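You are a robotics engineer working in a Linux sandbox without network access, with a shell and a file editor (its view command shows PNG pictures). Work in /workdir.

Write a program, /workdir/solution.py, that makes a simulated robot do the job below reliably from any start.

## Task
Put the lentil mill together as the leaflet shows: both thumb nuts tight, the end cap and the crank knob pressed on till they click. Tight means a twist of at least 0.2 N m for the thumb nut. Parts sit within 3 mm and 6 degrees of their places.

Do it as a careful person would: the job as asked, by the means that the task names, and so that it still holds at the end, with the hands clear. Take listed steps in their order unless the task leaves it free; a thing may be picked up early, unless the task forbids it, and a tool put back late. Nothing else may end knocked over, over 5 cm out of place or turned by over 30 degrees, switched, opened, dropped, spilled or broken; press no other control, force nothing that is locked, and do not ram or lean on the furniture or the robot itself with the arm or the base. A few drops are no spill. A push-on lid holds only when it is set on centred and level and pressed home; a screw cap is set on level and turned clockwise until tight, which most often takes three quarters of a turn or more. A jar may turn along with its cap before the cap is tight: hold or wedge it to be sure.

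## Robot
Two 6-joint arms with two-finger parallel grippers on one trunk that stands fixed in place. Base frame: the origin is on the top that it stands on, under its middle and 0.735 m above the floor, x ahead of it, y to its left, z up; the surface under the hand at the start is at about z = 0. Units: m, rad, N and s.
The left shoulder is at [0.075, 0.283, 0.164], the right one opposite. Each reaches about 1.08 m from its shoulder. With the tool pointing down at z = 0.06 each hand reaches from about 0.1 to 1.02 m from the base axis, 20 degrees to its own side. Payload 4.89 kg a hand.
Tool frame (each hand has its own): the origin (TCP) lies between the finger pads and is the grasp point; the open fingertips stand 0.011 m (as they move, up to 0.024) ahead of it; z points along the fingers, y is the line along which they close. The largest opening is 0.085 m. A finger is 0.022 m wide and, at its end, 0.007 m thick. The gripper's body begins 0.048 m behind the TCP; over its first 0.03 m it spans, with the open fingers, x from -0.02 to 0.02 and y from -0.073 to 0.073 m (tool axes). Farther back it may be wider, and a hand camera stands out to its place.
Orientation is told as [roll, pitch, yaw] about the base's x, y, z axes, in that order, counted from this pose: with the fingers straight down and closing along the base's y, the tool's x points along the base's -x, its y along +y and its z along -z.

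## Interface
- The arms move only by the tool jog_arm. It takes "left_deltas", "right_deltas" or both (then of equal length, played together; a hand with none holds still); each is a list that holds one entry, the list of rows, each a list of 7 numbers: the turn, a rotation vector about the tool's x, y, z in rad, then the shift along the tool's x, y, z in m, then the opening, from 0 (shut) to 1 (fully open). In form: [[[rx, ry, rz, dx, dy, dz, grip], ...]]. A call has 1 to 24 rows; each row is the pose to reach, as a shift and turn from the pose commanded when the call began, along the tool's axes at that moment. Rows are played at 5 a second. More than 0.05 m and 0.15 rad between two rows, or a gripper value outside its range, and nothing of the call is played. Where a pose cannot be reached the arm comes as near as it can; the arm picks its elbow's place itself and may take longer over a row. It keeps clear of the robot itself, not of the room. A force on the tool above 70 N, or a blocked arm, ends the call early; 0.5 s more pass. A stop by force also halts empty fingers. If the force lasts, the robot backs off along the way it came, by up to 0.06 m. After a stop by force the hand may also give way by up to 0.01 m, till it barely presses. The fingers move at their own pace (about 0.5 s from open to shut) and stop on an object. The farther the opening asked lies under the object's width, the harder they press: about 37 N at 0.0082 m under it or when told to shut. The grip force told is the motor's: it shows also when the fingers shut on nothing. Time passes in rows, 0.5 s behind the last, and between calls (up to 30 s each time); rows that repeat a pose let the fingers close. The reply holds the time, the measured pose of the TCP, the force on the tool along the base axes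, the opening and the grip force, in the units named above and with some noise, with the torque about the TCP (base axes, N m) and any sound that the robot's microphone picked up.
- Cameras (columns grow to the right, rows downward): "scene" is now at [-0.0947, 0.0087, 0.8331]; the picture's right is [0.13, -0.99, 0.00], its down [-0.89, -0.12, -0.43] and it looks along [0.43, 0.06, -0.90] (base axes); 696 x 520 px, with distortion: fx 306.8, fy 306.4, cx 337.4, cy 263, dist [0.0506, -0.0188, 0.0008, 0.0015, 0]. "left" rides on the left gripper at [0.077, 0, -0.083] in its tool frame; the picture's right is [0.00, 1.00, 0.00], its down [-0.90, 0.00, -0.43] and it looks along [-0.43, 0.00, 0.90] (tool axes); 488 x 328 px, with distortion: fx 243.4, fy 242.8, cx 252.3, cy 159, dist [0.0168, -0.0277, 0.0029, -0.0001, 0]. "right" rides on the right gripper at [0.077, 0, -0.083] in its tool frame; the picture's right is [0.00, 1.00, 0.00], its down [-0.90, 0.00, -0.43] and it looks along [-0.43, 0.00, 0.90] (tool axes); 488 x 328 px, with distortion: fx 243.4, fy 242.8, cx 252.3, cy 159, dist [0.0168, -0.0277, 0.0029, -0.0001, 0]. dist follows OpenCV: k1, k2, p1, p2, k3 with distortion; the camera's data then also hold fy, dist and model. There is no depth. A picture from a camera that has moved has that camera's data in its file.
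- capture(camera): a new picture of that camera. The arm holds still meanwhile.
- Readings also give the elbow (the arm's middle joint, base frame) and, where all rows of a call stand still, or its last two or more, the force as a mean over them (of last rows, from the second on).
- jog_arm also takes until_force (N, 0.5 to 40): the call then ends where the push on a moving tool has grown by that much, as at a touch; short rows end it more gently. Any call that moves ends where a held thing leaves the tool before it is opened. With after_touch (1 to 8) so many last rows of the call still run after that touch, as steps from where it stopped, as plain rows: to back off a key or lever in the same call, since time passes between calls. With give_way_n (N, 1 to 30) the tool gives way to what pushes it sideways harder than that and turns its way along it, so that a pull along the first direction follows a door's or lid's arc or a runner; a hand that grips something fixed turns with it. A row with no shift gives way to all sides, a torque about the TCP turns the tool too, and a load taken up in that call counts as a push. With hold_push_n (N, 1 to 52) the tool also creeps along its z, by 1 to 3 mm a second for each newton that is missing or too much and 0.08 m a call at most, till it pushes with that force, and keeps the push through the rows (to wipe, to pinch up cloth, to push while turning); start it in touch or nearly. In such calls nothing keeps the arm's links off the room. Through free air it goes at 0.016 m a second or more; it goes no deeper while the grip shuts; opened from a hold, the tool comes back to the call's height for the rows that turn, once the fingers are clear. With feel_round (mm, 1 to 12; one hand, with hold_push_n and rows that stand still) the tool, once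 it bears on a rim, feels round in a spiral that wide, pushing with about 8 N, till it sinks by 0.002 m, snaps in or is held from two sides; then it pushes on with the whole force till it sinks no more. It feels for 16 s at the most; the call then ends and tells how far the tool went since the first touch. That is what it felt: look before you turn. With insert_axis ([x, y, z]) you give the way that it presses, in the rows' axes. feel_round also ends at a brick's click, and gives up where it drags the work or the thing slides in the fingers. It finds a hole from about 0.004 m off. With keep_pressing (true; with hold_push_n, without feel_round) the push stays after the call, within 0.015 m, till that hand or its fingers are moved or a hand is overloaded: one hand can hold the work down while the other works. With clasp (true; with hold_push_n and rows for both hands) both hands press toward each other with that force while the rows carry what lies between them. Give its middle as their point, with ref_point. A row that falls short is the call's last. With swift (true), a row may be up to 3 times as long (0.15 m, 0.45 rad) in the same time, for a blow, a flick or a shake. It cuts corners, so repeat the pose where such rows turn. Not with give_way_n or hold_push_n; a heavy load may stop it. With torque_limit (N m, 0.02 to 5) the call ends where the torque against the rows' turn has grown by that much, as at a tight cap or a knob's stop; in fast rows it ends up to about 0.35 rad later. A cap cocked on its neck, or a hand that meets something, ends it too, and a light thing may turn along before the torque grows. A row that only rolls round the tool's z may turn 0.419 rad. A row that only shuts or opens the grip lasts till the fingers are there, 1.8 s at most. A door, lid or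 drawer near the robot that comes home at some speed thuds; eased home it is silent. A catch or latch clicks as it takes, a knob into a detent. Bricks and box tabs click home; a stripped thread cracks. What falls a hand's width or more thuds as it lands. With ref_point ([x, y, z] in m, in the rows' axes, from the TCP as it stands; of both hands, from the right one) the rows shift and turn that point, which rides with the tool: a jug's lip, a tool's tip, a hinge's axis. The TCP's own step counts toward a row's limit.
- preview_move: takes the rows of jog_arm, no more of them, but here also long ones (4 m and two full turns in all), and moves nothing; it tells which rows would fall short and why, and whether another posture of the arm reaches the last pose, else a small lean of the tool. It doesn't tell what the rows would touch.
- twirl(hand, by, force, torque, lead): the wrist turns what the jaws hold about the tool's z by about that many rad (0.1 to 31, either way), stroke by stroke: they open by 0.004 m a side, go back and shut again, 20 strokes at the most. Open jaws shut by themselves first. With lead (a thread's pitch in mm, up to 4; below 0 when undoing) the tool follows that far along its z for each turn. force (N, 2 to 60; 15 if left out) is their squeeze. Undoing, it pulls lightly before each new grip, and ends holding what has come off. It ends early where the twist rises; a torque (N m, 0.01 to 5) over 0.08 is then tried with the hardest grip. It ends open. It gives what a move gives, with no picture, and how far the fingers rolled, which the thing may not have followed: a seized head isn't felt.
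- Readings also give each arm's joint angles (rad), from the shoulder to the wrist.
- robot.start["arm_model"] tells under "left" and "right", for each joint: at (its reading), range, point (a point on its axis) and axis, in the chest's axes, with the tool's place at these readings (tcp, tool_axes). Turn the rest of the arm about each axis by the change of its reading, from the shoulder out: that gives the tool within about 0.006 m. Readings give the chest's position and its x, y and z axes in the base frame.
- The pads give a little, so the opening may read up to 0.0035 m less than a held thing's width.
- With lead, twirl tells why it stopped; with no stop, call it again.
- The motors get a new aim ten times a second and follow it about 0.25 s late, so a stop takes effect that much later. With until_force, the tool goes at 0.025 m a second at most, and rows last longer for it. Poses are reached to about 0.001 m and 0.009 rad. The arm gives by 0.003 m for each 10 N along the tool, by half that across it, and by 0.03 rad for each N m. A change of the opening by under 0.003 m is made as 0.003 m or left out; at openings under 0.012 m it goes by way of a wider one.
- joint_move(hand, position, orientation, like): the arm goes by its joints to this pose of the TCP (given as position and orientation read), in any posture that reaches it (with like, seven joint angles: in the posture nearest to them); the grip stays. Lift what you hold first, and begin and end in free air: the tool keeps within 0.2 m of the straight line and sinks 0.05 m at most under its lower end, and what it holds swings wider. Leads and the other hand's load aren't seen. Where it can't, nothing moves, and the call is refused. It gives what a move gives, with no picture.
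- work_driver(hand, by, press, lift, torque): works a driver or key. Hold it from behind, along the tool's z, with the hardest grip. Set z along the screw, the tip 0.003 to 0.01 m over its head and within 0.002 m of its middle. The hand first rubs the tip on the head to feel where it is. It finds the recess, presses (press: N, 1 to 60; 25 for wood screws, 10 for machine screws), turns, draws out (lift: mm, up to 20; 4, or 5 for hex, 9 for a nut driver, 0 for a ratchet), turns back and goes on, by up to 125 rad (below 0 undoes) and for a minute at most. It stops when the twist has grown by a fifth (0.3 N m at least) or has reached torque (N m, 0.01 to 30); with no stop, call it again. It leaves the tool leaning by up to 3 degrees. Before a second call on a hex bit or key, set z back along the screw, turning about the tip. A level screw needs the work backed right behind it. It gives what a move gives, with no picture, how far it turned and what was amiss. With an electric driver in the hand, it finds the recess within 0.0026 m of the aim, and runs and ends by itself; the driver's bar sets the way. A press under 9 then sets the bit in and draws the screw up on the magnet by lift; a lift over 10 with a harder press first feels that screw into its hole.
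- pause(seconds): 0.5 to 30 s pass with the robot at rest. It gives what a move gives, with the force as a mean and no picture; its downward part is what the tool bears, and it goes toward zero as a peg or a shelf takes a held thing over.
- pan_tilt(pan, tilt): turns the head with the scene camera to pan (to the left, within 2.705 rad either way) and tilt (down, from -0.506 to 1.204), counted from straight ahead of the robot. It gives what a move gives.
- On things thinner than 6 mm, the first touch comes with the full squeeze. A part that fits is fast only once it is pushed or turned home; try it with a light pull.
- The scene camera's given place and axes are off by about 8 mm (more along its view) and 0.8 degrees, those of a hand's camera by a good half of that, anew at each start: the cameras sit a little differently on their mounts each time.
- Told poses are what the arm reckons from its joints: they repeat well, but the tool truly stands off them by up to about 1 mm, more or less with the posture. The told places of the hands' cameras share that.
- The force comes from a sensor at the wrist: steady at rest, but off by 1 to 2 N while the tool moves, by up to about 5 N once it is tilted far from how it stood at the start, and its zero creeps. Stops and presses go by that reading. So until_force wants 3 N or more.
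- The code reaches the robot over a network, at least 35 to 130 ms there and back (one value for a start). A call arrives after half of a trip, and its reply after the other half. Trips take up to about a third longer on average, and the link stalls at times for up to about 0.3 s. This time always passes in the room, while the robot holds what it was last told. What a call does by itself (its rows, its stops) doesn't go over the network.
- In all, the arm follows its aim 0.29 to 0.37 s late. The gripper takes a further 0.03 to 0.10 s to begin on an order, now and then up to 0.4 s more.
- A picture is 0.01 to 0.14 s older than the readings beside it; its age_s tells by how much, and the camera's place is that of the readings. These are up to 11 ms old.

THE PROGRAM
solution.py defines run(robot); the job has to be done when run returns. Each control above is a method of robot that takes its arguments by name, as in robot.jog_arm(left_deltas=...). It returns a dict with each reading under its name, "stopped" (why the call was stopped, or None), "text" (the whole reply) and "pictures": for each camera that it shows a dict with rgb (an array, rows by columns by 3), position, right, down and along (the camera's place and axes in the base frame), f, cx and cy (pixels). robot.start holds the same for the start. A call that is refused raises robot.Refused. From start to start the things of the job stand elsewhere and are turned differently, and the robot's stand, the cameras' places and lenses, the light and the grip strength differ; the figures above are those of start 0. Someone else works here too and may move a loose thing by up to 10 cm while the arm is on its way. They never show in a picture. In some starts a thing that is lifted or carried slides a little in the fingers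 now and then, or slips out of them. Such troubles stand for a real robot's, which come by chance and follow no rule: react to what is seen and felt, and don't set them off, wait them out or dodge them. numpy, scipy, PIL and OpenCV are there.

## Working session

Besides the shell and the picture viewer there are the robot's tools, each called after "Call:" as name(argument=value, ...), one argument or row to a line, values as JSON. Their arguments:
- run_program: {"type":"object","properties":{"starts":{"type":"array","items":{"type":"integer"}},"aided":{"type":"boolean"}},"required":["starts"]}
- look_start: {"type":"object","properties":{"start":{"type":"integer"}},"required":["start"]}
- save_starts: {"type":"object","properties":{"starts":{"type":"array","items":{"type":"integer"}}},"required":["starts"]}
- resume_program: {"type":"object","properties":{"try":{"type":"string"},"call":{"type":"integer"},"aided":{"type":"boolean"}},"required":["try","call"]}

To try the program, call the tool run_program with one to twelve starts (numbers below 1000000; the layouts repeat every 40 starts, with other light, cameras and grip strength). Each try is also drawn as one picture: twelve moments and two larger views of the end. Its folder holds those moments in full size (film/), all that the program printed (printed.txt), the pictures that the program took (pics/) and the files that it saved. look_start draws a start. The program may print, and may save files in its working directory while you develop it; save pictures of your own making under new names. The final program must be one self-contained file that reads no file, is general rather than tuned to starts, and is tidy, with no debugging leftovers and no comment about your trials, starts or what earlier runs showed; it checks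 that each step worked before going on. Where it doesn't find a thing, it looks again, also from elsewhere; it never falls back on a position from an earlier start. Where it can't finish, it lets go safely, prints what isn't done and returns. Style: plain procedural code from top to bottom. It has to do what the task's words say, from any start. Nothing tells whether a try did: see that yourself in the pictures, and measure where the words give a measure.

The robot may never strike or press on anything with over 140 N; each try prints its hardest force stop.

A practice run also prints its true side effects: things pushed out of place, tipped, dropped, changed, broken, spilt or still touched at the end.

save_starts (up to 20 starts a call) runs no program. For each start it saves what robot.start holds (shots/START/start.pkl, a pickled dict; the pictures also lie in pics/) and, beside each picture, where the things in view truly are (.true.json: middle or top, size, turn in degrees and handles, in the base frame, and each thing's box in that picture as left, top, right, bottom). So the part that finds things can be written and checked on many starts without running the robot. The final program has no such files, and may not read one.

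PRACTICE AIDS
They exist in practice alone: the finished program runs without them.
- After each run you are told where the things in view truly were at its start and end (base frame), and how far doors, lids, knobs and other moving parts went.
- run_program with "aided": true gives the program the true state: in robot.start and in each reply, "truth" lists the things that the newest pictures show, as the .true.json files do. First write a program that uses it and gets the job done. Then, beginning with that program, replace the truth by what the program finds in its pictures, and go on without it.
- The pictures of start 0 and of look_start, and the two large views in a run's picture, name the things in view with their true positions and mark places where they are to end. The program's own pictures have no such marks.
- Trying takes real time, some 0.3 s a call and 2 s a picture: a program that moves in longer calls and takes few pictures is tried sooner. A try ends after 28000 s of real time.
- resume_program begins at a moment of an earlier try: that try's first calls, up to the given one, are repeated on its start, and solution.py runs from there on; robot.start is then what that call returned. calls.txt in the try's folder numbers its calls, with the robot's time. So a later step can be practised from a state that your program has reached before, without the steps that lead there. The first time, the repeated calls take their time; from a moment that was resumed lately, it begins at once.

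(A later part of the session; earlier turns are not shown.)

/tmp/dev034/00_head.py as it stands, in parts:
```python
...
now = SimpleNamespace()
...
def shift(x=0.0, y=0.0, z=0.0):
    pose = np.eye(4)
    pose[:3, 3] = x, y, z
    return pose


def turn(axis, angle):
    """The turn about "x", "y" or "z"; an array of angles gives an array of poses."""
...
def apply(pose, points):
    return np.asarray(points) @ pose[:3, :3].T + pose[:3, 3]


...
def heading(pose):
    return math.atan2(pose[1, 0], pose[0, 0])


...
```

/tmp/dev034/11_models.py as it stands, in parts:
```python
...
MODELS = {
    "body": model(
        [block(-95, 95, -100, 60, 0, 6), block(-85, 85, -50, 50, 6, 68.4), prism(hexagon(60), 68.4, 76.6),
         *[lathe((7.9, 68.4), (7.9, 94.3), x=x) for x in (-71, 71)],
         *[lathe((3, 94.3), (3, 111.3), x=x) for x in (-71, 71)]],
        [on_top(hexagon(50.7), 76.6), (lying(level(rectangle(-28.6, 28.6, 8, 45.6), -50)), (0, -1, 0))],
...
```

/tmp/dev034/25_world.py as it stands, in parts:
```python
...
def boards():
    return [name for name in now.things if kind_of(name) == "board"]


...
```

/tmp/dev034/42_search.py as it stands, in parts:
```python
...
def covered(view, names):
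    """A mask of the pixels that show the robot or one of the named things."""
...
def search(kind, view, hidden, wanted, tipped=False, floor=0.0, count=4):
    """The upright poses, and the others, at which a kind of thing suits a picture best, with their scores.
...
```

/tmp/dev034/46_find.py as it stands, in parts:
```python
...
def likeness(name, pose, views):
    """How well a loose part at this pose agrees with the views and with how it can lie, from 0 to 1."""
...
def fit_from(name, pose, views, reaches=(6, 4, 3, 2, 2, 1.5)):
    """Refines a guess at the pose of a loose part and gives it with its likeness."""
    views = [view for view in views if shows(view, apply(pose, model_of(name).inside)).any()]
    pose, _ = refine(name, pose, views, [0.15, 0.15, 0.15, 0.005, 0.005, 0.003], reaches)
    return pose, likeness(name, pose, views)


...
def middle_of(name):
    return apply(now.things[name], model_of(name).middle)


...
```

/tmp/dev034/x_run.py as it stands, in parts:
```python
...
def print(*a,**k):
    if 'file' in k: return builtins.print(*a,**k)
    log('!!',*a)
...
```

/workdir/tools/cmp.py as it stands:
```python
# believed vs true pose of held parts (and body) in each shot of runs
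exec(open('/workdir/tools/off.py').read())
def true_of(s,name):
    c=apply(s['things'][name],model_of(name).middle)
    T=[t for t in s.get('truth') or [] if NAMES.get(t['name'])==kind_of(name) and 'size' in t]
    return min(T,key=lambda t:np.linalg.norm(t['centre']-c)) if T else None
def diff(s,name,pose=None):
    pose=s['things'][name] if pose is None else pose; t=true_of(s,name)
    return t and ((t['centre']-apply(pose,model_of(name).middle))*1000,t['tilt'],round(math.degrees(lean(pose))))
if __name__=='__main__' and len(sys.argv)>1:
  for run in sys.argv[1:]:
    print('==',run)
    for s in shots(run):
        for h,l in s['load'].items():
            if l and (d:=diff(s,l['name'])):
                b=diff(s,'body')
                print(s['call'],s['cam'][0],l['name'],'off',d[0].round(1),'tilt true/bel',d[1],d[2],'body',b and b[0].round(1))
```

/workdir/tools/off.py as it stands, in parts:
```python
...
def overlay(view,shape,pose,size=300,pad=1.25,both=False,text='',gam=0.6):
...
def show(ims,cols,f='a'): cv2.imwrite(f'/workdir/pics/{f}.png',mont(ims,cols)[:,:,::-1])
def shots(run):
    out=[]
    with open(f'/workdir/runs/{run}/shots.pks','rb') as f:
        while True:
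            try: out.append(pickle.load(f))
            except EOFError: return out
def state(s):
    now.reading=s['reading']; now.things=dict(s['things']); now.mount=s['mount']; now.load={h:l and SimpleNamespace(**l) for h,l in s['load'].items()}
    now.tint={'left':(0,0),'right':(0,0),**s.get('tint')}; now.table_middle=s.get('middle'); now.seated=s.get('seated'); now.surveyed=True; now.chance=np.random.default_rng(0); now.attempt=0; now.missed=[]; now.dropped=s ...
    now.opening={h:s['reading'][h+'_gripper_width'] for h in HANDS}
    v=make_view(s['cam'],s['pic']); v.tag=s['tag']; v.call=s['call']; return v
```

Call:
run_program(
  starts=[0,4,9,10,15,26,29,35,36,37,38,39],
  aided=true,
)

```text
start 0: the program ran to its end; ended at 1444 s after 594 calls; force stops 0; side effects: none; picture: runs/034_start0/film.png
truly, at the start (base frame, m): mill body middle [0.321, 0.01, 0.056], turned -90.0 degrees; flour drawer middle [0.415, 0.192, 0.028], turned -80.0 degrees; mill spindle middle [0.346, 0.261, 0.071], turned -88.0 degrees; grinding cone middle [0.303, 0.491, 0.016], turned 52.0 degrees; grinding ring middle [0.407, 0.305, 0.023], turned -16.0 degrees; mill hopper middle [0.44, -0.324, 0.032], turned -76.0 degrees; spacer sleeve middle [0.441, -0.061, 0.006], turned -148.0 degrees; mill crank middle [0.349, -0.289, 0.021], turned -91.0 degrees; thumb nut middle [0.239, -0.325, 0.023], turned -171.0 degrees; thumb nut middle [0.258, -0.115, 0.013], turned -99.0 degrees; spindle end cap middle [0.442, -0.012, 0.01], turned 171.0 degrees; wooden crank knob middle [0.183, -0.299, 0.016], turned 139.0 degrees; lentil mill leaflet middle [0.618, 0.035, 0.133], turned -91.0 degrees; mill parts board middle [0.343, 0.341, 0.013], turned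 -88.0 degrees
truly, at the end (base frame, m): mill body middle [0.321, 0.01, 0.056], turned -90.0 degrees; flour drawer middle [0.322, 0.01, 0.029], turned -90.0 degrees; mill spindle middle [0.341, 0.01, 0.113], turned -151.0 degrees; grinding ring middle [0.34, 0.01, 0.081], turned -90.0 degrees; mill hopper middle [0.34, 0.01, 0.116], turned -90.0 degrees; spacer sleeve middle [0.341, 0.009, 0.144], turned -131.0 degrees; mill crank middle [0.341, -0.028, 0.158], turned -91.0 degrees; thumb nut middle [0.341, 0.081, 0.112], turned 111.0 degrees; thumb nut middle [0.341, -0.061, 0.112], turned -114.0 degrees; spindle end cap middle [0.341, 0.009, 0.173], turned -160.0 degrees; wooden crank knob middle [0.34, -0.067, 0.172], turned -11.0 degrees

start 4: the program ran to its end; ended at 2051 s after 791 calls; force stops 0; side effects: none; picture: runs/034_start4/film.png
truly, at the start (base frame, m): mill body middle [0.316, 0.001, 0.056], turned -97.0 degrees; flour drawer middle [0.251, 0.372, 0.031], turned 161.0 degrees; mill spindle middle [0.316, 0.201, 0.071], turned -89.0 degrees; grinding cone middle [0.239, 0.221, 0.022], turned -178.0 degrees; grinding ring middle [0.153, 0.223, 0.02], turned 92.0 degrees; mill hopper middle [0.382, -0.3, 0.032], turned -78.0 degrees; mill crank middle [0.305, -0.344, 0.021], turned -78.0 degrees; thumb nut middle [0.394, -0.419, 0.023], turned 159.0 degrees; thumb nut middle [0.254, -0.145, 0.013], turned -81.0 degrees; spindle end cap middle [0.41, -0.13, 0.01], turned 53.0 degrees; wooden crank knob middle [0.203, -0.44, 0.024], turned 11.0 degrees; lentil mill leaflet middle [0.615, -0.019, 0.133], turned -95.0 degrees; mill parts board middle [0.301, -0.348, 0.005], turned -78.0 degrees; napkin middle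 [0.282, -0.594, 0.022], its own corners [[0.389, -0.596, 0.006], [0.291, -0.558, 0.001], [0.171, -0.568, 0.001], [0.261, -0.652, 0.001]], 16% lying open; mill parts board middle [0.314, 0.281, 0.013], turned -89.0 degrees
truly, at the end (base frame, m): mill body middle [0.316, 0.001, 0.056], turned -97.0 degrees; flour drawer middle [0.317, 0.001, 0.029], turned -97.0 degrees; mill spindle middle [0.335, -0.001, 0.113], turned -156.0 degrees; grinding cone middle [0.369, 0.347, 0.024], turned -158.0 degrees; grinding ring middle [0.153, 0.223, 0.02], turned 92.0 degrees; mill hopper middle [0.382, -0.3, 0.032], turned -78.0 degrees; spacer sleeve middle [0.172, -0.377, 0.016], turned -59.0 degrees; mill crank middle [0.305, -0.344, 0.021], turned -78.0 degrees; thumb nut middle [0.394, -0.419, 0.023], turned 159.0 degrees; thumb nut middle [0.254, -0.145, 0.013], turned -81.0 degrees; spindle end cap middle [0.41, -0.13, 0.01], turned 53.0 degrees; wooden crank knob middle [0.203, -0.44, 0.024], turned 11.0 degrees
FAILED put_on_cone

start 9: the program ran to its end; ended at 1374 s after 565 calls; force stops 0; side effects: none; picture: runs/034_start9/film.png
truly, at the start (base frame, m): mill body middle [0.317, -0.142, 0.056], turned -84.0 degrees; flour drawer middle [0.215, 0.222, 0.031], turned -92.0 degrees; mill spindle middle [0.317, 0.127, 0.071], turned -80.0 degrees; grinding cone middle [0.161, 0.056, 0.012], turned 6.0 degrees; grinding ring middle [0.245, 0.115, 0.023], turned 107.0 degrees; mill hopper middle [0.466, -0.402, 0.031], turned -180.0 degrees; spacer sleeve middle [0.462, -0.152, 0.006], turned 159.0 degrees; mill crank middle [0.314, -0.449, 0.021], turned -86.0 degrees; thumb nut middle [0.384, -0.499, 0.023], turned -148.0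 degrees; thumb nut middle [0.351, -0.343, 0.023], turned 99.0 degrees; wooden crank knob middle [0.305, -0.587, 0.024], turned -39.0 degrees; lentil mill leaflet middle [0.596, -0.082, 0.133], turned -90.0 degrees; mill parts board middle [0.31, -0.452, 0.005], turned -86.0 degrees; mill parts board middle [0.303, 0.206, 0.013], turned -80.0 degrees; napkin middle [0.282, -0.694, 0.022], its own corners [[0.389, -0.696, 0.006], [0.292, -0.658, 0.001], [0.171, -0.668, 0.001], [0.261, -0.752, 0.001]], 16% lying open
truly, at the end (base frame, m): mill body middle [0.317, -0.142, 0.056], turned -84.0 degrees; flour drawer middle [0.318, -0.142, 0.029], turned -84.0 degrees; mill spindle middle [0.336, -0.141, 0.113], turned -85.0 degrees; grinding cone middle [0.336, -0.141, 0.083], turned -23.0 degrees; grinding ring middle [0.337, -0.14, 0.081], turned 96.0 degrees; mill hopper middle [0.336, -0.14, 0.116], turned 96.0 degrees; spacer sleeve middle [0.336, -0.141, 0.144], turned 154.0 degrees; mill crank middle [0.34, -0.178, 0.159], turned -85.0 degrees; thumb nut middle [0.343, -0.211, 0.112], turned -132.0 degrees; thumb nut middle [0.33, -0.069, 0.112], turned 60.0 degrees; spindle end cap middle [0.337, -0.141, 0.173], turned 34.0 degrees; wooden crank knob middle [0.344, -0.217, 0.172], turned -30.0 degrees

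start 10: the program ran to its end; ended at 1682 s after 667 calls; force stops 0; side effects: none; picture: runs/034_start10/film.png
truly, at the start (base frame, m): mill body middle [0.282, -0.091, 0.056], turned -81.0 degrees; flour drawer middle [0.318, 0.336, 0.031], turned 121.0 degrees; mill spindle middle [0.32, 0.119, 0.071], turned -77.0 degrees; grinding cone middle [0.437, 0.206, 0.022], turned 54.0 degrees; grinding ring middle [0.184, 0.135, 0.023], turned -104.0 degrees; mill hopper middle [0.391, -0.52, 0.032], turned 95.0 degrees; spacer sleeve middle [0.441, -0.018, 0.006], turned -29.0 degrees; mill crank middle [0.328, -0.425, 0.021], turned -88.0 degrees; thumb nut middle [0.306, -0.258, 0.013], turned -110.0 degrees; spindle end cap middle [0.385, -0.245, 0.01], turned 63.0 degrees; wooden crank knob middle [0.204, -0.486, 0.024], turned -57.0 degrees; lentil mill leaflet middle [0.616, -0.085, 0.133], turned -95.0 degrees; mill parts board middle [0.323, -0.428, 0.005], turned -88.0 degrees; mill parts board middle [0.302, 0.197, 0.013], turned -77.0 degrees
truly, at the end (base frame, m): mill body middle [0.281, -0.091, 0.056], turned -81.0 degrees; flour drawer middle [0.282, -0.092, 0.029], turned -81.0 degrees; mill spindle middle [0.302, -0.089, 0.113], turned -80.0 degrees; grinding ring middle [0.3, -0.088, 0.081], turned -141.0 degrees; mill hopper middle [0.301, -0.088, 0.116], turned 98.0 degrees; spacer sleeve middle [0.302, -0.088, 0.144], turned -50.0 degrees; mill crank middle [0.308, -0.126, 0.158], turned -80.0 degrees; thumb nut middle [0.29, -0.018, 0.112], turned -125.0 degrees; thumb nut middle [0.311, -0.159, 0.112], turned -109.0 degrees; spindle end cap middle [0.302, -0.089, 0.173], turned 96.0 degrees; wooden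 crank knob middle [0.315, -0.164, 0.172], turned 126.0 degrees

start 15: the program ran to its end; ended at 1423 s after 604 calls; force stops 0; side effects: none; picture: runs/034_start15/film.png
truly, at the start (base frame, m): mill body middle [0.31, -0.01, 0.056], turned -90.0 degrees; flour drawer middle [0.413, 0.474, 0.029], turned 16.0 degrees; mill spindle middle [0.344, 0.243, 0.071], turned -91.0 degrees; grinding cone middle [0.484, 0.306, 0.022], turned -71.0 degrees; grinding ring middle [0.211, 0.132, 0.013], turned -98.0 degrees; mill hopper middle [0.212, -0.192, 0.029], turned -21.0 degrees; spacer sleeve middle [0.368, -0.16, 0.006], turned -87.0 degrees; mill crank middle [0.318, -0.351, 0.021], turned -96.0 degrees; thumb nut middle [0.195, -0.034, 0.013], turned 133.0 degrees; spindle end cap middle [0.442, -0.114, 0.01], turned 65.0 degrees; wooden crank knob middle [0.133, -0.262, 0.013], turned -81.0 degrees; lentil mill leaflet middle [0.624, -0.033, 0.133], turned -91.0 degrees; mill parts board middle [0.345, 0.323, 0.013], turned -91.0 degrees; mill parts board middle [0.313, -0.353, 0.005], turned -96.0 degrees
truly, at the end (base frame, m): mill body middle [0.31, -0.01, 0.056], turned -90.0 degrees; flour drawer middle [0.311, -0.009, 0.029], turned -90.0 degrees; mill spindle middle [0.331, -0.01, 0.113], turned -149.0 degrees; grinding ring middle [0.33, -0.009, 0.081], turned -90.0 degrees; mill hopper middle [0.33, -0.01, 0.116], turned -90.0 degrees; spacer sleeve middle [0.331, -0.011, 0.144], turned -101.0 degrees; mill crank middle [0.331, -0.049, 0.158], turned -89.0 degrees; thumb nut middle [0.33, 0.061, 0.112], turned -132.0 degrees; thumb nut middle [0.33, -0.081, 0.112], turned 90.0 degrees; spindle end cap middle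 [0.331, -0.011, 0.173], turned 89.0 degrees; wooden crank knob middle [0.332, -0.088, 0.171], turned -73.0 degrees

start 26: the program ran to its end; ended at 1091 s after 436 calls; force stops 0; side effects: none; picture: runs/034_start26/film.png
truly, at the start (base frame, m): mill body middle [0.283, -0.103, 0.056], turned -66.0 degrees; flour drawer middle [0.431, 0.29, 0.031], turned 23.0 degrees; mill spindle middle [0.327, 0.131, 0.071], turned -91.0 degrees; grinding cone middle [0.447, 0.04, 0.012], turned -99.0 degrees; grinding ring middle [0.211, 0.23, 0.023], turned 111.0 degrees; mill hopper middle [0.452, -0.247, 0.029], turned -85.0 degrees; spacer sleeve middle [0.408, -0.371, 0.016], turned 110.0 degrees; mill crank middle [0.343, -0.431, 0.021], turned -86.0 degrees; thumb nut middle [0.292, -0.291, 0.013], turned -152.0 degrees; thumb nut middle [0.232, -0.412, 0.023], turned -30.0 degrees; spindle end cap middle [0.233, -0.586, 0.01], turned -100.0 degrees; wooden crank knob middle [0.346, -0.544, 0.024], turned -107.0 degrees; napkin middle [0.282, -0.694, 0.022], its own corners [[0.389, -0.696, 0.006], [0.292, -0.658, 0.001], [0.171, -0.668, 0.001], [0.261, -0.752, 0.001]], 16% lying open; lentil mill leaflet middle [0.625, -0.134, 0.133], turned -89.0 degrees; mill parts board middle [0.328, 0.211, 0.013], turned -91.0 degrees
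truly, at the end (base frame, m): mill body middle [0.282, -0.103, 0.056], turned -66.0 degrees; flour drawer middle [0.283, -0.102, 0.029], turned -66.0 degrees; mill spindle middle [0.301, -0.095, 0.113], turned -126.0 degrees; grinding cone middle [0.301, -0.095, 0.083], turned -127.0 degrees; grinding ring middle [0.301, -0.095, 0.081], turned 114.0 degrees; mill hopper middle [0.301, -0.094, 0.116], turned -66.0 degrees; spacer sleeve middle [0.301, -0.094, 0.144], turned 166.0 degrees; mill crank middle [0.317, -0.128, 0.159], turned -66.0 degrees; thumb nut middle [0.329, -0.16, 0.112], turned -179.0 degrees; thumb nut middle [0.272, -0.03, 0.112], turned -40.0 degrees; spindle end cap middle [0.302, -0.094, 0.173], turned -3.0 degrees; wooden crank knob middle [0.333, -0.164, 0.173], turned 51.0 degrees

start 29: the program ran to its end; ended at 1068 s after 423 calls; force stops 0; side effects: none; picture: runs/034_start29/film.png
truly, at the start (base frame, m): mill body middle [0.317, -0.027, 0.056], turned -92.0 degrees; flour drawer middle [0.223, 0.372, 0.031], turned 68.0 degrees; mill spindle middle [0.326, 0.189, 0.071], turned -83.0 degrees; grinding cone middle [0.162, 0.208, 0.018], turned 3.0 degrees; grinding ring middle [0.343, 0.418, 0.02], turned 89.0 degrees; mill hopper middle [0.434, -0.338, 0.032], turned -41.0 degrees; spacer sleeve middle [0.413, -0.521, 0.006], turned 40.0 degrees; mill crank middle [0.319, -0.3, 0.021], turned -91.0 degrees; thumb nut middle [0.447, -0.206, 0.023], turned -140.0 degrees; thumb nut middle [0.462, -0.066, 0.013], turned 125.0 degrees; spindle end cap middle [0.263, -0.364, 0.02], turned 75.0 degrees; wooden crank knob middle [0.192, -0.25, 0.024], turned -46.0 degrees; lentil mill leaflet middle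 [0.62, 0.003, 0.133], turned -90.0 degrees; mill parts board middle [0.314, -0.302, 0.005], turned -91.0 degrees; napkin middle [0.282, -0.594, 0.022], its own corners [[0.389, -0.596, 0.006], [0.291, -0.558, 0.001], [0.171, -0.568, 0.001], [0.261, -0.652, 0.001]], 16% lying open
truly, at the end (base frame, m): mill body middle [0.317, -0.027, 0.056], turned -92.0 degrees; flour drawer middle [0.318, -0.027, 0.029], turned -92.0 degrees; mill spindle middle [0.337, -0.028, 0.113], turned -152.0 degrees; grinding cone middle [0.337, -0.028, 0.083], turned -34.0 degrees; grinding ring middle [0.337, -0.028, 0.081], turned 28.0 degrees; mill hopper middle [0.337, -0.028, 0.116], turned 88.0 degrees; spacer sleeve middle [0.337, -0.028, 0.144], turned 116.0 degrees; mill crank middle [0.335, -0.065, 0.158], turned -92.0 degrees; thumb nut middle [0.334, -0.099, 0.112], turned -122.0 degrees; thumb nut middle [0.339, 0.043, 0.112], turned 59.0 degrees; spindle end cap middle [0.337, -0.028, 0.173], turned 116.0 degrees; wooden crank knob middle [0.334, -0.105, 0.172], turned -151.0 degrees

start 35: the program ran to its end; ended at 1010 s after 419 calls; force stops 0; side effects: none; picture: runs/034_start35/film.png
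truly, at the start (base frame, m): mill body middle [0.301, 0.126, 0.056], turned -90.0 degrees; flour drawer middle [0.32, 0.549, 0.031], turned 144.0 degrees; mill spindle middle [0.312, 0.357, 0.071], turned -81.0 degrees; grinding cone middle [0.454, 0.223, 0.012], turned -163.0 degrees; grinding ring middle [0.212, 0.314, 0.023], turned -45.0 degrees; mill hopper middle [0.278, -0.386, 0.028], turned -3.0 degrees; spacer sleeve middle [0.19, -0.256, 0.016], turned 116.0 degrees; mill crank middle [0.325, -0.227, 0.021], turned -90.0 degrees; thumb nut middle [0.377, -0.051, 0.013], turned -76.0 degrees; thumb nut middle [0.154, -0.192, 0.013], turned -122.0 degrees; spindle end cap middle [0.226, -0.143, 0.02], turned -129.0 degrees; wooden crank knob middle [0.35, -0.022, 0.012], turned -134.0 degrees; lentil mill leaflet middle [0.59, 0.119, 0.133], turned -89.0 degrees; mill parts board middle [0.32, -0.23, 0.005], turned -90.0 degrees; mill parts board middle [0.3, 0.436, 0.013], turned -81.0 degrees
truly, at the end (base frame, m): mill body middle [0.3, 0.126, 0.056], turned -90.0 degrees; flour drawer middle [0.301, 0.127, 0.029], turned -90.0 degrees; mill spindle middle [0.32, 0.126, 0.113], turned -90.0 degrees; grinding cone middle [0.32, 0.126, 0.083], turned -151.0 degrees; grinding ring middle [0.32, 0.126, 0.081], turned -30.0 degrees; mill hopper middle [0.32, 0.127, 0.116], turned 90.0 degrees; spacer sleeve middle [0.32, 0.127, 0.144], turned 119.0 degrees; mill crank middle [0.32, 0.089, 0.158], turned -90.0 degrees; thumb nut middle [0.32, 0.055, 0.112], turned -7.0 degrees; thumb nut middle [0.32, 0.197, 0.112], turned -144.0 degrees; spindle end cap middle [0.32, 0.126, 0.173], turned -107.0 degrees; wooden crank knob middle [0.32, 0.05, 0.172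], turned -113.0 degrees

start 36: the program ran to its end; ended at 1520 s after 646 calls; force stops 0; side effects: none; picture: runs/034_start36/film.png
truly, at the start (base frame, m): mill body middle [0.331, 0.029, 0.056], turned -87.0 degrees; flour drawer middle [0.137, 0.187, 0.027], turned -177.0 degrees; mill spindle middle [0.306, 0.244, 0.071], turned -87.0 degrees; grinding cone middle [0.476, 0.026, 0.012], turned 9.0 degrees; grinding ring middle [0.416, 0.4, 0.023], turned 102.0 degrees; mill hopper middle [0.369, -0.46, 0.032], turned -164.0 degrees; spacer sleeve middle [0.21, -0.231, 0.016], turned -160.0 degrees; mill crank middle [0.329, -0.335, 0.021], turned -89.0 degrees; thumb nut middle [0.275, -0.338, 0.023], turned -60.0 degrees; thumb nut middle [0.267, -0.158, 0.013], turned 128.0 degrees; spindle end cap middle [0.188, -0.163, 0.01], turned -78.0 degrees; wooden crank knob middle [0.523, -0.298, 0.013], turned 147.0 degrees; lentil mill leaflet middle [0.617, -0.033, 0.133], turned -90.0 degrees; mill parts board middle [0.324, -0.338, 0.005], turned -89.0 degrees; napkin middle [0.281, -0.594, 0.022], its own corners [[0.389, -0.596, 0.006], [0.291, -0.558, 0.001], [0.171, -0.568, 0.001], [0.26, -0.652, 0.001]], 16% lying open
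truly, at the end (base frame, m): mill body middle [0.366, 0.026, 0.056], turned -86.0 degrees; flour drawer middle [0.367, 0.026, 0.029], turned -86.0 degrees; mill spindle middle [0.386, 0.027, 0.113], turned -145.0 degrees; grinding ring middle [0.387, 0.028, 0.081], turned 34.0 degrees; mill hopper middle [0.387, 0.027, 0.116], turned -86.0 degrees; spacer sleeve middle [0.387, 0.027, 0.144], turned -148.0 degrees; mill crank middle [0.389, -0.011, 0.158], turned -86.0 degrees; thumb nut middle [0.381, 0.098, 0.112], turned -83.0 degrees; thumb nut middle [0.392, -0.043, 0.112], turned 152.0 degrees; spindle end cap middle [0.387, 0.026, 0.173], turned -68.0 degrees; wooden crank knob middle [0.392, -0.05, 0.171], turned -158.0 degrees

start 37: the program ran to its end; ended at 1047 s after 426 calls; force stops 0; side effects: none; picture: runs/034_start37/film.png
truly, at the start (base frame, m): mill body middle [0.298, -0.001, 0.056], turned -94.0 degrees; flour drawer middle [0.427, 0.399, 0.031], turned -148.0 degrees; mill spindle middle [0.328, 0.236, 0.071], turned -91.0 degrees; grinding cone middle [0.455, 0.093, 0.012], turned -21.0 degrees; grinding ring middle [0.237, 0.269, 0.023], turned 169.0 degrees; mill hopper middle [0.444, -0.411, 0.032], turned 98.0 degrees; spacer sleeve middle [0.262, 0.132, 0.006], turned 123.0 degrees; mill crank middle [0.321, -0.346, 0.021], turned -97.0 degrees; thumb nut middle [0.363, -0.156, 0.013], turned 167.0 degrees; thumb nut middle [0.486, -0.065, 0.013], turned 89.0 degrees; spindle end cap middle [0.161, -0.272, 0.01], turned -54.0 degrees; wooden crank knob middle [0.413, -0.154, 0.013], turned 31.0 degrees; lentil mill leaflet middle [0.631, 0.008, 0.133], turned -89.0 degrees; mill parts board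 middle [0.33, 0.316, 0.013], turned -91.0 degrees; mill parts board middle [0.315, -0.348, 0.005], turned -97.0 degrees
truly, at the end (base frame, m): mill body middle [0.297, 0.0, 0.056], turned -94.0 degrees; flour drawer middle [0.298, 0.0, 0.029], turned -94.0 degrees; mill spindle middle [0.317, -0.002, 0.113], turned -154.0 degrees; grinding cone middle [0.317, -0.002, 0.083], turned -36.0 degrees; grinding ring middle [0.317, -0.002, 0.081], turned 146.0 degrees; mill hopper middle [0.318, -0.002, 0.116], turned 86.0 degrees; spacer sleeve middle [0.318, -0.002, 0.144], turned 98.0 degrees; mill crank middle [0.315, -0.04, 0.158], turned -94.0 degrees; thumb nut middle [0.312, -0.073, 0.112], turned 172.0 degrees; thumb nut middle [0.323, 0.069, 0.112], turned 25.0 degrees; spindle end cap middle [0.318, -0.002, 0.173], turned -13.0 degrees; wooden crank knob middle [0.313, -0.079, 0.172], turned 43.0 degrees

start 38: the program ran to its end; ended at 1146 s after 489 calls; force stops 0; side effects: none; picture: runs/034_start38/film.png
truly, at the start (base frame, m): mill body middle [0.31, 0.09, 0.056], turned -90.0 degrees; flour drawer middle [0.327, 0.603, 0.026], turned 78.0 degrees; mill spindle middle [0.334, 0.359, 0.071], turned -91.0 degrees; grinding cone middle [0.447, 0.355, 0.022], turned -135.0 degrees; grinding ring middle [0.446, 0.228, 0.013], turned 107.0 degrees; mill hopper middle [0.405, -0.237, 0.032], turned -97.0 degrees; spacer sleeve middle [0.537, -0.271, 0.006], turned 111.0 degrees; mill crank middle [0.317, -0.254, 0.021], turned -97.0 degrees; thumb nut middle [0.302, -0.361, 0.023], turned 118.0 degrees; thumb nut middle [0.194, 0.104, 0.013], turned -78.0 degrees; spindle end cap middle [0.389, -0.033, 0.01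], turned -69.0 degrees; wooden crank knob middle [0.166, -0.297, 0.024], turned 151.0 degrees; lentil mill leaflet middle [0.609, 0.068, 0.133], turned -93.0 degrees; mill parts board middle [0.312, -0.256, 0.005], turned -97.0 degrees
truly, at the end (base frame, m): mill body middle [0.31, 0.09, 0.056], turned -90.0 degrees; flour drawer middle [0.311, 0.09, 0.029], turned -90.0 degrees; grinding cone middle [0.33, 0.09, 0.083], turned -147.0 degrees; grinding ring middle [0.329, 0.09, 0.081], turned 30.0 degrees; mill hopper middle [0.33, 0.09, 0.116], turned -90.0 degrees; spacer sleeve middle [0.331, 0.09, 0.144], turned 152.0 degrees; mill crank middle [0.331, 0.052, 0.158], turned -89.0 degrees; thumb nut middle [0.33, 0.019, 0.112], turned -175.0 degrees; thumb nut middle [0.33, 0.161, 0.112], turned -125.0 degrees; spindle end cap middle [0.331, 0.089, 0.173], turned -80.0 degrees; wooden crank knob middle [0.332, 0.013, 0.172], turned -150.0 degrees

start 39: the program ran to its end; ended at 1212 s after 486 calls; force stops 0; side effects: none; picture: runs/034_start39/film.png
truly, at the start (base frame, m): mill body middle [0.288, -0.18, 0.056], turned -55.0 degrees; flour drawer middle [0.267, 0.211, 0.031], turned -69.0 degrees; mill spindle middle [0.341, 0.088, 0.071], turned -83.0 degrees; grinding cone middle [0.385, 0.229, 0.022], turned 126.0 degrees; grinding ring middle [0.228, 0.082, 0.023], turned 168.0 degrees; mill hopper middle [0.438, -0.513, 0.032], turned -94.0 degrees; mill crank middle [0.332, -0.477, 0.021], turned -96.0 degrees; thumb nut middle [0.365, -0.354, 0.023], turned 71.0 degrees; thumb nut middle [0.17, -0.362, 0.013], turned 58.0 degrees; spindle end cap middle [0.368, -0.569, 0.02], turned 115.0 degrees; wooden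 crank knob middle [0.249, -0.524, 0.023], turned 77.0 degrees; lentil mill leaflet middle [0.624, -0.165, 0.133], turned -92.0 degrees; napkin middle [0.282, -0.744, 0.022], its own corners [[0.389, -0.746, 0.006], [0.292, -0.708, 0.001], [0.171, -0.718, 0.001], [0.261, -0.802, 0.001]], 16% lying open; mill parts board middle [0.331, 0.168, 0.013], turned -83.0 degrees
truly, at the end (base frame, m): mill body middle [0.288, -0.179, 0.056], turned -55.0 degrees; flour drawer middle [0.289, -0.179, 0.029], turned -55.0 degrees; mill spindle middle [0.305, -0.167, 0.113], turned -114.0 degrees; grinding cone middle [0.305, -0.167, 0.083], turned 70.0 degrees; grinding ring middle [0.304, -0.168, 0.081], turned 125.0 degrees; mill hopper middle [0.305, -0.167, 0.116], turned -55.0 degrees; spacer sleeve middle [0.305, -0.168, 0.144], turned -6.0 degrees; mill crank middle [0.327, -0.198, 0.158], turned -54.0 degrees; thumb nut middle [0.263, -0.11, 0.112], turned 40.0 degrees; thumb nut middle [0.345, -0.225, 0.112], turned 85.0 degrees; spindle end cap middle [0.306, -0.167, 0.173], turned -170.0 degrees; wooden crank knob middle [0.351, -0.229, 0.172], turned 174.0 degrees
```

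```bash
cd /workdir; for n in 0 4 9 10 15 26 29 35 36 37 38 39; do echo "== $n"; grep -h '!!\|CRASH\|INJECT\|late\|aside\|shoved' runs/034_start$n/log.txt | cut -c1-150 | head -24; done
```

```text
== 0
[47 122s] aside drawer left [0.26 0.35 0.1 ] 0.2272 1.571
[61 166s] INJECT flip drawer [(-90, 0)] True
[66 176s] aside drawer left [0.3  0.4  0.04] 1.57 1.588
[80 208s] INJECT flip drawer [(0, 91), (0, -91)] True
[87 229s] aside drawer left [0.26 0.36 0.1 ] 1.575 1.571
[90 236s] !! start_drawer : the drawer is no longer where it was
[102 272s] aside drawer left [0.26 0.38 0.1 ] 1.574 1.571
[124 334s] aside drawer left [0.28 0.33 0.01] 1.571 0
[157 410s] plate 9.617 [0.3 1.3 0.8]
[433 1102s] aside crank right [ 0.38 -0.29  0.02] 0.0002348 1.571
[447 1142s] INJECT flip crank [(90, 0), (-90, 0)] True
[454 1159s] aside crank right [ 0.34 -0.26  0.01] 1.571 0
[510 1275s] aside knob right [ 0.36 -0.3   0.02] 1.788 1.379
== 4
[62 169s] !! start_drawer : the right arm stopped: stopped in row 13 (right hand): the held thing left the tool; the commanded pose is now the measure
[90 226s] plate 10.86 [-0.5  0.7 -0.1]
[128 318s] aside cone left [0.34 0.36 0.03] 0.0001189 1.571
[143 355s] INJECT flip cone [(0, 90)] True
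[148 363s] aside cone left [0.34 0.35 0.03] 2.028 3.142
[161 393s] INJECT flip cone [(0, 180)] True
[168 412s] aside cone left [0.41 0.28 0.03] 3.142 1.571
[188 487s] aside cone left [0.37 0.33 0.03] 2.02 1.571
[207 536s] aside cone left [0.33 0.35 0.03] 2.025 1.571
[226 582s] aside cone left [0.33 0.35 0.03] 2.025 1.571
[245 629s] aside cone left [0.33 0.35 0.03] 2.025 1.571
[258 659s] !! put_on cone: there is no way to take hold of the cone
[269 692s] aside cone left [0.31 0.37 0.03] 2.033 1.571
[288 741s] aside cone left [0.33 0.35 0.03] 2.025 1.571
[307 788s] aside cone left [0.35 0.35 0.03] 2.025 1.571
[326 835s] aside cone left [0.35 0.36 0.03] 2.025 1.571
[357 911s] aside cone left [0.33 0.37 0.03] 2.025 1.571
[370 940s] !! put_on cone: there is no way to take hold of the cone
[380 972s] aside cone right [0.33 0.35 0.03] 2.026 1.571
[401 1030s] aside cone right [0.35 0.35 0.03] 2.028 1.571
[422 1087s] aside cone right [0.37 0.33 0.03] 2.018 1.571
[443 1142s] aside cone right [0.31 0.35 0.03] 2.02 1.571
[466 1200s] aside cone right [0.31 0.35 0.03] 2.028 1.571
[480 1240s] !! put_on cone: there is no way to take hold of the cone
== 9
[53 146s] !! start_drawer : the drawer is no longer where it was
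[89 227s] plate 8.781 [-0.3  0.3  0.6]
[195 479s] aside hopper right [0.26 0.25 0.04] 0.1095 1.361
[210 529s] INJECT flip hopper [(78, 0)] True
[217 547s] aside hopper left [0.25 0.23 0.07] 1.36 2.409
[230 580s] INJECT flip hopper [(145, 0), (138, 0)] True
[270 667s] !! put_on nut 1: the right arm stopped: stopped in row 6 (right hand): the held thing left the tool; the commanded pose is now the measured
[479 1172s] aside cap right [ 0.34 -0.54  0.02] 3.577e-05 1.571
[493 1207s] INJECT flip cap [(0, 90)] True
[498 1214s] aside cap right [ 0.34 -0.53  0.03] 1.571 2.88
[513 1254s] INJECT flip cap [(0, 180), (0, 165)] True
[520 1271s] aside cap right [ 0.34 -0.52  0.02] 3.142 1.571
== 10
[50 127s] aside drawer left [0.28 0.25 0.1 ] 0.00226 1.571
[66 173s] INJECT flip drawer [(-90, 0)] True
[71 184s] aside drawer left [0.31 0.26 0.09] 1.569 2.618
[85 219s] INJECT flip drawer [(184, 0), (-160, 0), (-150, 0)] True
[128 335s] aside drawer left [0.32 0.25 0.1 ] 3.072 1.571
[137 382s] !! start_drawer : the left arm stopped: stopped in row 18 (left hand): the held thing left the tool; the commanded pose is now the measured
[158 431s] aside drawer left [0.32 0.25 0.1 ] 3.073 1.571
[178 501s] aside drawer left [0.28 0.26 0.1 ] 1.569 1.571
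[214 586s] plate 9.286 [-0.2 -0.5  0.5]
[521 1371s] aside knob right [ 0.33 -0.51  0.02] 1.571 1.379
[537 1408s] INJECT flip knob [(0, 79)] True
[542 1416s] aside knob right [ 0.34 -0.49  0.05] 1.379 3.142
[556 1451s] INJECT flip knob [(0, 180)] True
[563 1471s] aside knob right [ 0.35 -0.47  0.02] 3.141 1.379
[592 1535s] !! press_on knob: the right arm stopped: stopped in row 19 (right hand): the held thing left the tool; the commanded pose is now the measu
== 15
[48 121s] aside nut 2 right [0.24 0.35 0.01] 2.847e-06 0
[80 204s] plate 8.623 [ 0.2 -0.3  0.1]
[143 361s] aside ring left [0.39 0.4  0.04] 0.0006697 1.571
[156 392s] INJECT flip ring [(0, 90)] True
[194 495s] INJECT flip hopper [(78, 0)] False
[232 593s] !! put_on nut 1: the right arm stopped: stopped in row 6 (right hand): the held thing left the tool; the commanded pose is now the measured
[387 959s] !! put_on sleeve: there is no clear way for the right arm
[395 979s] !! put_on sleeve: there is no clear way for the right arm
[430 1056s] aside crank right [ 0.35 -0.35  0.09] 0.0002187 2.094
[445 1094s] INJECT flip crank [(0, 135), (0, 125), (0, 120)] True
[453 1116s] aside crank right [ 0.37 -0.37  0.07] 3.037 0.7854
[463 1140s] !! put_on crank: the right arm stopped: stopped in row 19 (right hand): the held thing left the tool; the commanded pose is now the measur
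[486 1184s] !! put_on crank: the right arm stopped: stopped in row 6 (right hand): the held thing left the tool; the commanded pose is now the measure
== 26
[60 164s] plate 8.923 [ 0.7 -0.3  0.9]
== 29
[66 182s] plate 8.899 [ 0.5 -0.2  1.3]
== 35
[73 186s] plate 8.609 [ 0.5 -0.2  0.3]
== 36
[59 167s] plate 5.316 [-10.9   0.3   1.7]
[66 176s] !! start_drawer : the mill is no longer where it was
[106 256s] plate 9.605 [-1.9 -0.1  0.4]
[106 256s] !! start_drawer : the drawer has slid too far in the fingers
[135 319s] plate 11.32 [-0.8  0.5 -0.4]
[142 332s] !! start_drawer : the drawer is not to be seen in the fingers
[173 409s] !! start_drawer : the left arm stopped: stopped in row 15 (left hand): the held thing left the tool; the commanded pose is now the measured
[204 478s] plate 9.679 [0.3 0.3 0.7]
[424 1042s] !! put_on nut 2: there is no clear way for the left arm
== 37
[59 165s] plate 8.114 [ 0.4 -1.2  0.3]
[327 853s] !! put_on crank: the crank is no longer where it was
== 38
[49 126s] aside nut 1 left [0.22 0.45 0.01] 7.948e-05 0
[79 208s] plate 8.93 [0.  0.1 0. ]
[148 376s] !! put_on ring: the left arm stopped: stopped in row 14 (left hand): the held thing left the tool; the commanded pose is now the measured o
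[291 725s] !! put_on nut 2: the right arm stopped: stopped in row 6 (right hand): the held thing left the tool; the commanded pose is now the measured
== 39
[74 189s] !! start_drawer : the drawer is no longer where it was
[113 286s] plate 9.917 [0.6 0.  1.4]
```

```bash
cd /workdir; grep -v "short> preview" runs/034_start36/log.txt | sed -n '17,100p' | cut -c1-190; python3 tools/cmp.py 034_start36 | head -20
```

```text
[45 121s] inspect drawer 0.515 0.515 [89.64  8.23  5.13 -1.    3.22 -0.79]
[47 128s] inspect drawer 0.4217 0.5113 0.329 [ -1.19 -11.32   0.01   0.6    0.07  -0.66]
[51 149s] pregrasp drawer left 0.5611 [-73.84   2.67 -10.99  -0.26  -2.77   1.63] tool [ 0.22  0.02 -0.98] 0.056 1.228
[54 155s] grip 0.0561 37.7
[57 162s] mill 0.8595 [-0.31 -0.11  3.37  2.02  3.1   0.58]
[57 162s] load drawer 1 False 0.5719 [ 0.72 -2.78 -5.18 -0.44  0.24 -0.03]
[57 162s] load drawer 1 True 0.5736 [ 0.61 -2.89 -5.55 -0.45  0.26 -0.02]
[59 167s] plate 5.316 [-10.9   0.3   1.7]
[60 169s] off [-1.57 -3.12  1.63 -1.03 -0.08  0.63]
[61 170s] push drawer 49.31 [ 0.  -0.2 -0.1]
[63 171s] mill 0.3513 [ 0.06 -0.22 -6.21  4.21 -6.77  0.22]
[66 176s] mill 0.2175 [ 0.67 -0.31 17.33  1.63 -2.29  2.38]
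[66 176s] !! start_drawer : the mill is no longer where it was
[76 195s] body 0.5888
[85 214s] mill 0.751 [ 0.81  4.16 -0.86 -0.16  0.35 -0.01]
[85 214s] at drawer 0.09245 [-15.22   1.42 -22.76  -0.67   2.03   0.59]
[87 217s] inspect drawer 0.5799 0.5799 [126.97  10.14  -5.69  -0.38   2.3   -2.57]
[90 222s] inspect drawer 0.5441 0.5833 0.4874 [-3.71  0.61  1.51 -0.07 -0.2  -0.12]
[94 231s] pregrasp drawer left 0.4961 [-0.15  1.13  0.02 -0.18 -0.06 -0.22] tool [ 0.12  0.02 -0.99] 0.056 0.9539
[97 237s] grip 0.0561 37.8
[100 241s] mill 0.7289 [-0.16 -0.17  5.68  0.44  4.08  1.08]
[100 241s] load drawer 1 False 0.1687 [  2.83 -17.06  18.94   0.16  -0.4    0.52]
[100 241s] load drawer 1 True 0.3182 [   1.66 -159.24   -0.64    1.78    0.2    -0.19]
[101 241s] mill 0.7323 [ 0.05 -0.01  0.75 -0.07 -0.07  0.11]
[103 246s] mill 0.5485 [ 0.59 -0.05 -4.96 -1.77  1.43 -1.11]
[104 251s] load drawer 2 False 0.1554 [ 10.58 -33.63  10.06   0.25   0.04  -0.68]
[104 251s] load drawer 2 True 0.3125 [  -8.09 -157.76   -6.51    2.08    0.67   -0.86]
[106 256s] plate 9.605 [-1.9 -0.1  0.4]
[106 256s] !! start_drawer : the drawer has slid too far in the fingers
[113 272s] mill 0.6503 [-0.13 -0.15  6.22  0.64 10.31 -1.56]
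[113 272s] at drawer 0.1613 [ 7.33  2.19  2.82  0.49 -0.75 -1.82]
[115 275s] mill 0.6355 [-0.87 -2.79 -9.91  0.68  0.54 -0.32]
[115 275s] at drawer 0.1482 [  2.84 -14.46  15.94   0.76  -0.18   0.95]
[117 278s] inspect drawer 0.5075 0.5075 [121.31  -9.07   6.26   0.43   4.08  -8.28]
[119 283s] inspect drawer 0.498 0.5075 0.487 [ 2.54  1.73  1.63 -0.13  0.05  0.18]
[122 292s] pregrasp drawer right 0.4522 [-1.37 -0.01 -0.4  -0.14 -0.12  0.14] tool [ 0.12  0.01 -0.99] 0.056 0.9189
[125 298s] grip 0.0561 37.8
[128 302s] mill 0.779 [-0.46 -0.14  4.   -1.07 -0.1   1.66]
[128 302s] load drawer 1 False 0.1464 [ -0.27 -12.62  37.2    0.32   0.13   0.65]
[128 302s] load drawer 1 True 0.2839 [  -0.26 -276.42   -2.28    0.42    0.96   -0.02]
[129 302s] mill 0.7976 [-0.07 -0.04 -0.3   0.01  0.01  0.1 ]
[132 309s] mill 0.5108 [-0.83 -1.17  1.18  1.03 -1.13 -1.17]
[133 314s] load drawer 2 False 0.1337 [ -4.74 -17.93  28.63   0.41   0.34   0.27]
[133 314s] load drawer 2 True 0.2708 [  -0.58 -233.01   -4.31   -1.      1.5    -1.98]
[135 319s] plate 11.32 [-0.8  0.5 -0.4]
[136 320s] off [0.88 1.54 1.51 0.13 0.14 0.49]
[137 322s] push drawer 51.97 [-0.2  0.2  0.5]
[139 323s] mill 0.6743 [-0.02 -0.02  0.67 -0.25  0.29 -0.13]
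[141 328s] mill 0.4356 [ 0.69 -1.75  3.08  2.01 -0.56 -1.48]
[142 332s] load drawer 2 False 0.1719 [-0.5  35.84  2.18  0.56  0.17  1.11]
[142 332s] load drawer 2 True 0.1851 [   0.22 -497.34    3.29   -2.57   -0.57   -2.06]
[142 332s] !! start_drawer : the drawer is not to be seen in the fingers
[153 361s] mill 0.616 [-1.22 -5.31  0.55  1.25 -1.43 -0.88]
[153 361s] at drawer 0.1052 [-2.88 -0.13 -0.29 -0.06  0.59 -0.61]
[156 367s] seek drawer 0 0.6332 [0.23 0.36 0.01]
[160 375s] inspect drawer 0.7543 0.7543 [-185.04  -40.86 3132.31    4.09   88.26    1.6 ]
[164 385s] inspect drawer 0.5796 0.7517 0.3233 [-1.38 -4.39  0.08  0.07  0.02  0.11]
[168 397s] pregrasp drawer left 0.7987 [ 0.11 -0.2   0.22  0.06  0.09 -0.01] tool [-0.22 -0.13 -0.97] 0.056 1.229
[171 403s] grip 0.0561 37.4
[173 405s]   <jog_arm> stopped in row 15 (left hand): the held thing left the tool; the commanded pose is now the measured one thud None
[173 409s] !! start_drawer : the left arm stopped: stopped in row 15 (left hand): the held thing left the tool; the commanded pose is now the measured one
[179 417s] mill 0.6783 [ 1.85  1.76 -0.2  -0.32 -0.21  0.1 ]
[179 417s] at drawer 0.2337 [37.71  0.47 -1.72 -0.38 -1.48 -2.34]
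[181 421s] mill 0.6425 [ 2.23 -0.44 -2.89  0.43  1.81 -0.43]
[181 421s] at drawer 0.1607 [ 5.34 -1.21 -2.71 -0.07  0.27 -0.22]
[183 425s] mill 0.5237 [-1.65  5.78  0.67 -1.59 -1.41  0.04]
[183 425s] at drawer 0.1282 [-2.55  2.81 -1.13  0.42 -0.23 -1.6 ]
[186 431s] seek drawer 0 0.8107 [0.35 0.36 0.01]
[189 438s] inspect drawer 0.7344 0.7344 [ 4.24 11.51 -4.04 -0.74  0.54 -0.79]
[191 444s] inspect drawer 0.7409 0.7191 0.7711 [ 7.38  3.72  1.74 -0.25  0.21  0.12]
[194 452s] pregrasp drawer left 0.7958 [ 0.09 -0.16  0.72  0.07  0.09  0.07] tool [-0.26  0.02 -0.97] 0.056 1.286
[197 458s] grip 0.0561 38.4
[202 473s] mill 0.5928 [ 2.83 -0.79  1.93  1.54 -0.05  0.93]
[202 473s] load drawer 1 False 0.6928 [-7.17  1.86 -2.83  0.84  0.02 -0.02]
[202 473s] load drawer 1 True 0.6929 [-7.02  1.7  -2.87  0.85  0.02 -0.02]
[204 478s] plate 9.679 [0.3 0.3 0.7]
[205 479s] off [ 4.78 -4.31 -0.37  0.46 -0.24  0.01]
[206 483s] push drawer 30.29 [-0.1  0.7 -0.2]
[208 484s] mill 0.698 [-2.67 -1.89 -0.52  0.25  0.05  0.5 ]
[212 490s] mill 0.6053 [ 0.99  1.36 -3.59 -2.4   0.93 -0.81]
[214 495s] load drawer 2 False 0.6672 [ 4.19  0.85  1.19 -0.24  0.1   0.19]
[214 495s] load drawer 2 True 0.6694 [ 6.    1.59  0.22 -0.27  0.14  0.22]
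[215 498s] off [-4.56  1.65  3.84 -0.2  -0.14  0.29]
[216 500s] push drawer 22.55 [-1.2  0.3 -3.8]
== 034_start36
57 l drawer off [24.5  2.3 -0.8] tilt true/bel 1 1 body [ 2.5 -1.7  0.2]
63 l drawer off [24.1  1.1  7.7] tilt true/bel 11 0 body [18.3 -1.8 -0.3]
66 r drawer off [24.   1.2  7.8] tilt true/bel 11 0 body [24.8  2.7 -0.6]
100 l drawer off [25.   2.3  3.9] tilt true/bel 8 0 body [ 3.1 -0.1  0.3]
101 l drawer off [25.   2.3  3.9] tilt true/bel 8 0 body [-1.   0.1 -0.7]
103 r drawer off [24.7  1.6  3.4] tilt true/bel 8 1 body [ 0.   0.1 -0.9]
128 r drawer off [18.2  1.8  7.1] tilt true/bel 14 0 body [-1.9  0.3  1. ]
129 r drawer off [18.2  0.8  7.1] tilt true/bel 15 0 body [-1.8 -0.7 -0.7]
132 l drawer off [18.5  1.1  7.3] tilt true/bel 15 0 body [-1.8 -0.7 -0.8]
139 r drawer off [14.  -1.1 13.3] tilt true/bel 28 0 body [-1.8 -0.7 -0.8]
141 l drawer off [13.9 -1.1 13.3] tilt true/bel 28 0 body [-2.1 -0.9 -0.6]
202 l drawer off [ 0.2 -0.5 -0.6] tilt true/bel 0 0 body [-0.8 -1.   0.6]
208 l drawer off [-0.7 -0.3 -1.2] tilt true/bel 1 0 body [-0.7  0.6 -0.3]
212 r drawer off [-0.7 -0.3 -1.4] tilt true/bel 1 0 body [-0.9  0.7 -0.9]
242 l spindle off [ 0.4 -0.1 -0.7] tilt true/bel 1 1 body [-0.7  0.3  0.7]
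265 l cone off [-0.2  0.3 -1.3] tilt true/bel 4 0 body [-0.7  0.1  0.2]
266 l cone off [-0.2  0.3 -1.3] tilt true/bel 4 0 body [-0.8  0.4  0.2]
269 r cone off [-0.1 -0.6 -1.6] tilt true/bel 5 0 body [-0.8  0.3  0.2]
294 l ring off [-0.3 -0.2 -0.4] tilt true/bel 0 0 body [-0.7 -0.2  0.3]
```

```bash
cd /workdir; cat > /tmp/v.py <<'E'
import sys; sys.argv=sys.argv[:1]
exec(open('/workdir/tools/cmp.py').read())
log=lambda *a:None
S={s['call']:s for s in shots('034_start36')}; ims=[]
for a,b in((45,47),(87,90),(117,119)):
    V=[state(S[a]),state(S[b])]; P=now.things['drawer']; t=true_of(S[b],'drawer'); print(t)
    Q=shift(*t['centre'])@turn('z',np.radians(t['yaw']))@shift(*-MODELS['drawer'].middle); Q,sq=fit_from('drawer',Q,V); Q,sq=fit_from('drawer',Q,V)
    print('bel',likeness('drawer',P,V),'true',sq,[likeness('drawer',Q,[v]) for v in V], MODELS['drawer'].inside.mean(0))
    c=middle_of('drawer')
    for v in V:
        f=search('drawer',v,covered(v,set(now.things)-{'drawer',*boards()}),lambda q:np.linalg.norm(q-c)<0.05,True)
        print([(round(float(s),2),round(math.degrees(heading(p))),(1000*(apply(p,MODELS['drawer'].middle)-t['centre'])).round()) for s,p in f[0]])
    ims+=[overlay(v,MODELS['drawer'],X,260,1.5,text='%d %.2f'%(v.call,likeness('drawer',X,[v]))) for X in(P,Q) for v in V]
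show(ims,4)
E
python3 /tmp/v.py
```

```text
{'name': 'flour drawer', 'centre': [0.137, 0.187, 0.027], 'size': [0.06, 0.114, 0.042], 'yaw': -177.0, 'tilt': 12, 'foot_top_z': [-0.001, 0.054]}
bel 0.3975103015755371 true 0.706128775553654 [0.6715037026459936, 0.7461003247778408] [-0.    0.04  0.02]
[(0.65, -3, array([ -4., -11.,  -1.])), (0.59, -178, array([-4., -1., -1.])), (0.57, 5, array([  4., -16.,  -1.])), (0.56, -152, array([ 9., -3., -1.]))]
[(0.71, -175, array([-2.,  1., -1.])), (0.65, 178, array([ 0., -9., -1.])), (0.64, 5, array([  1., -29.,  -1.])), (0.55, 12, array([  7., -18.,  -1.]))]
{'name': 'flour drawer', 'centre': [0.263, 0.023, 0.028], 'size': [0.06, 0.114, 0.042], 'yaw': 93.0, 'tilt': 7, 'foot_top_z': [0.0, 0.056]}
bel 0.5401523615001013 true 0.7199187670230854 [0.729061459287473, 0.717609352895824] [-0.    0.04  0.02]
[(0.48, 178, array([-30.,  15.,  -2.])), (0.4, -11, array([-28.,   2.,  -2.])), (0.38, -101, array([-23.,  -6.,  -2.])), (0.37, -93, array([-18.,   2.,  -2.]))]
[(0.44, 85, array([-23.,   0.,  -2.])), (0.4, -78, array([-52.,   6.,  -2.])), (0.39, -89, array([-61.,  -1.,  -2.])), (0.37, -70, array([-69.,   2.,  -2.]))]
{'name': 'flour drawer', 'centre': [0.279, 0.02, 0.028], 'size': [0.06, 0.114, 0.042], 'yaw': 95.0, 'tilt': 7, 'foot_top_z': [0.0, 0.056]}
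bel 0.4903479640765005 true 0.8213697198122792 [0.7324849253806666, 0.8481104528426137] [-0.    0.04  0.02]
[(0.39, -32, array([-23.,  34.,  -2.])), (0.39, -25, array([-26.,  17.,  -2.])), (0.33, -35, array([-24.,  42.,  -2.])), (0.31, -20, array([-10.,  21.,  -2.]))]
[(0.44, 171, array([-51., -14.,  -2.])), (0.39, -159, array([-61.,  -9.,  -2.])), (0.38, -174, array([-38.,  -7.,  -2.])), (0.36, -178, array([-41.,  28.,  -2.]))]
```

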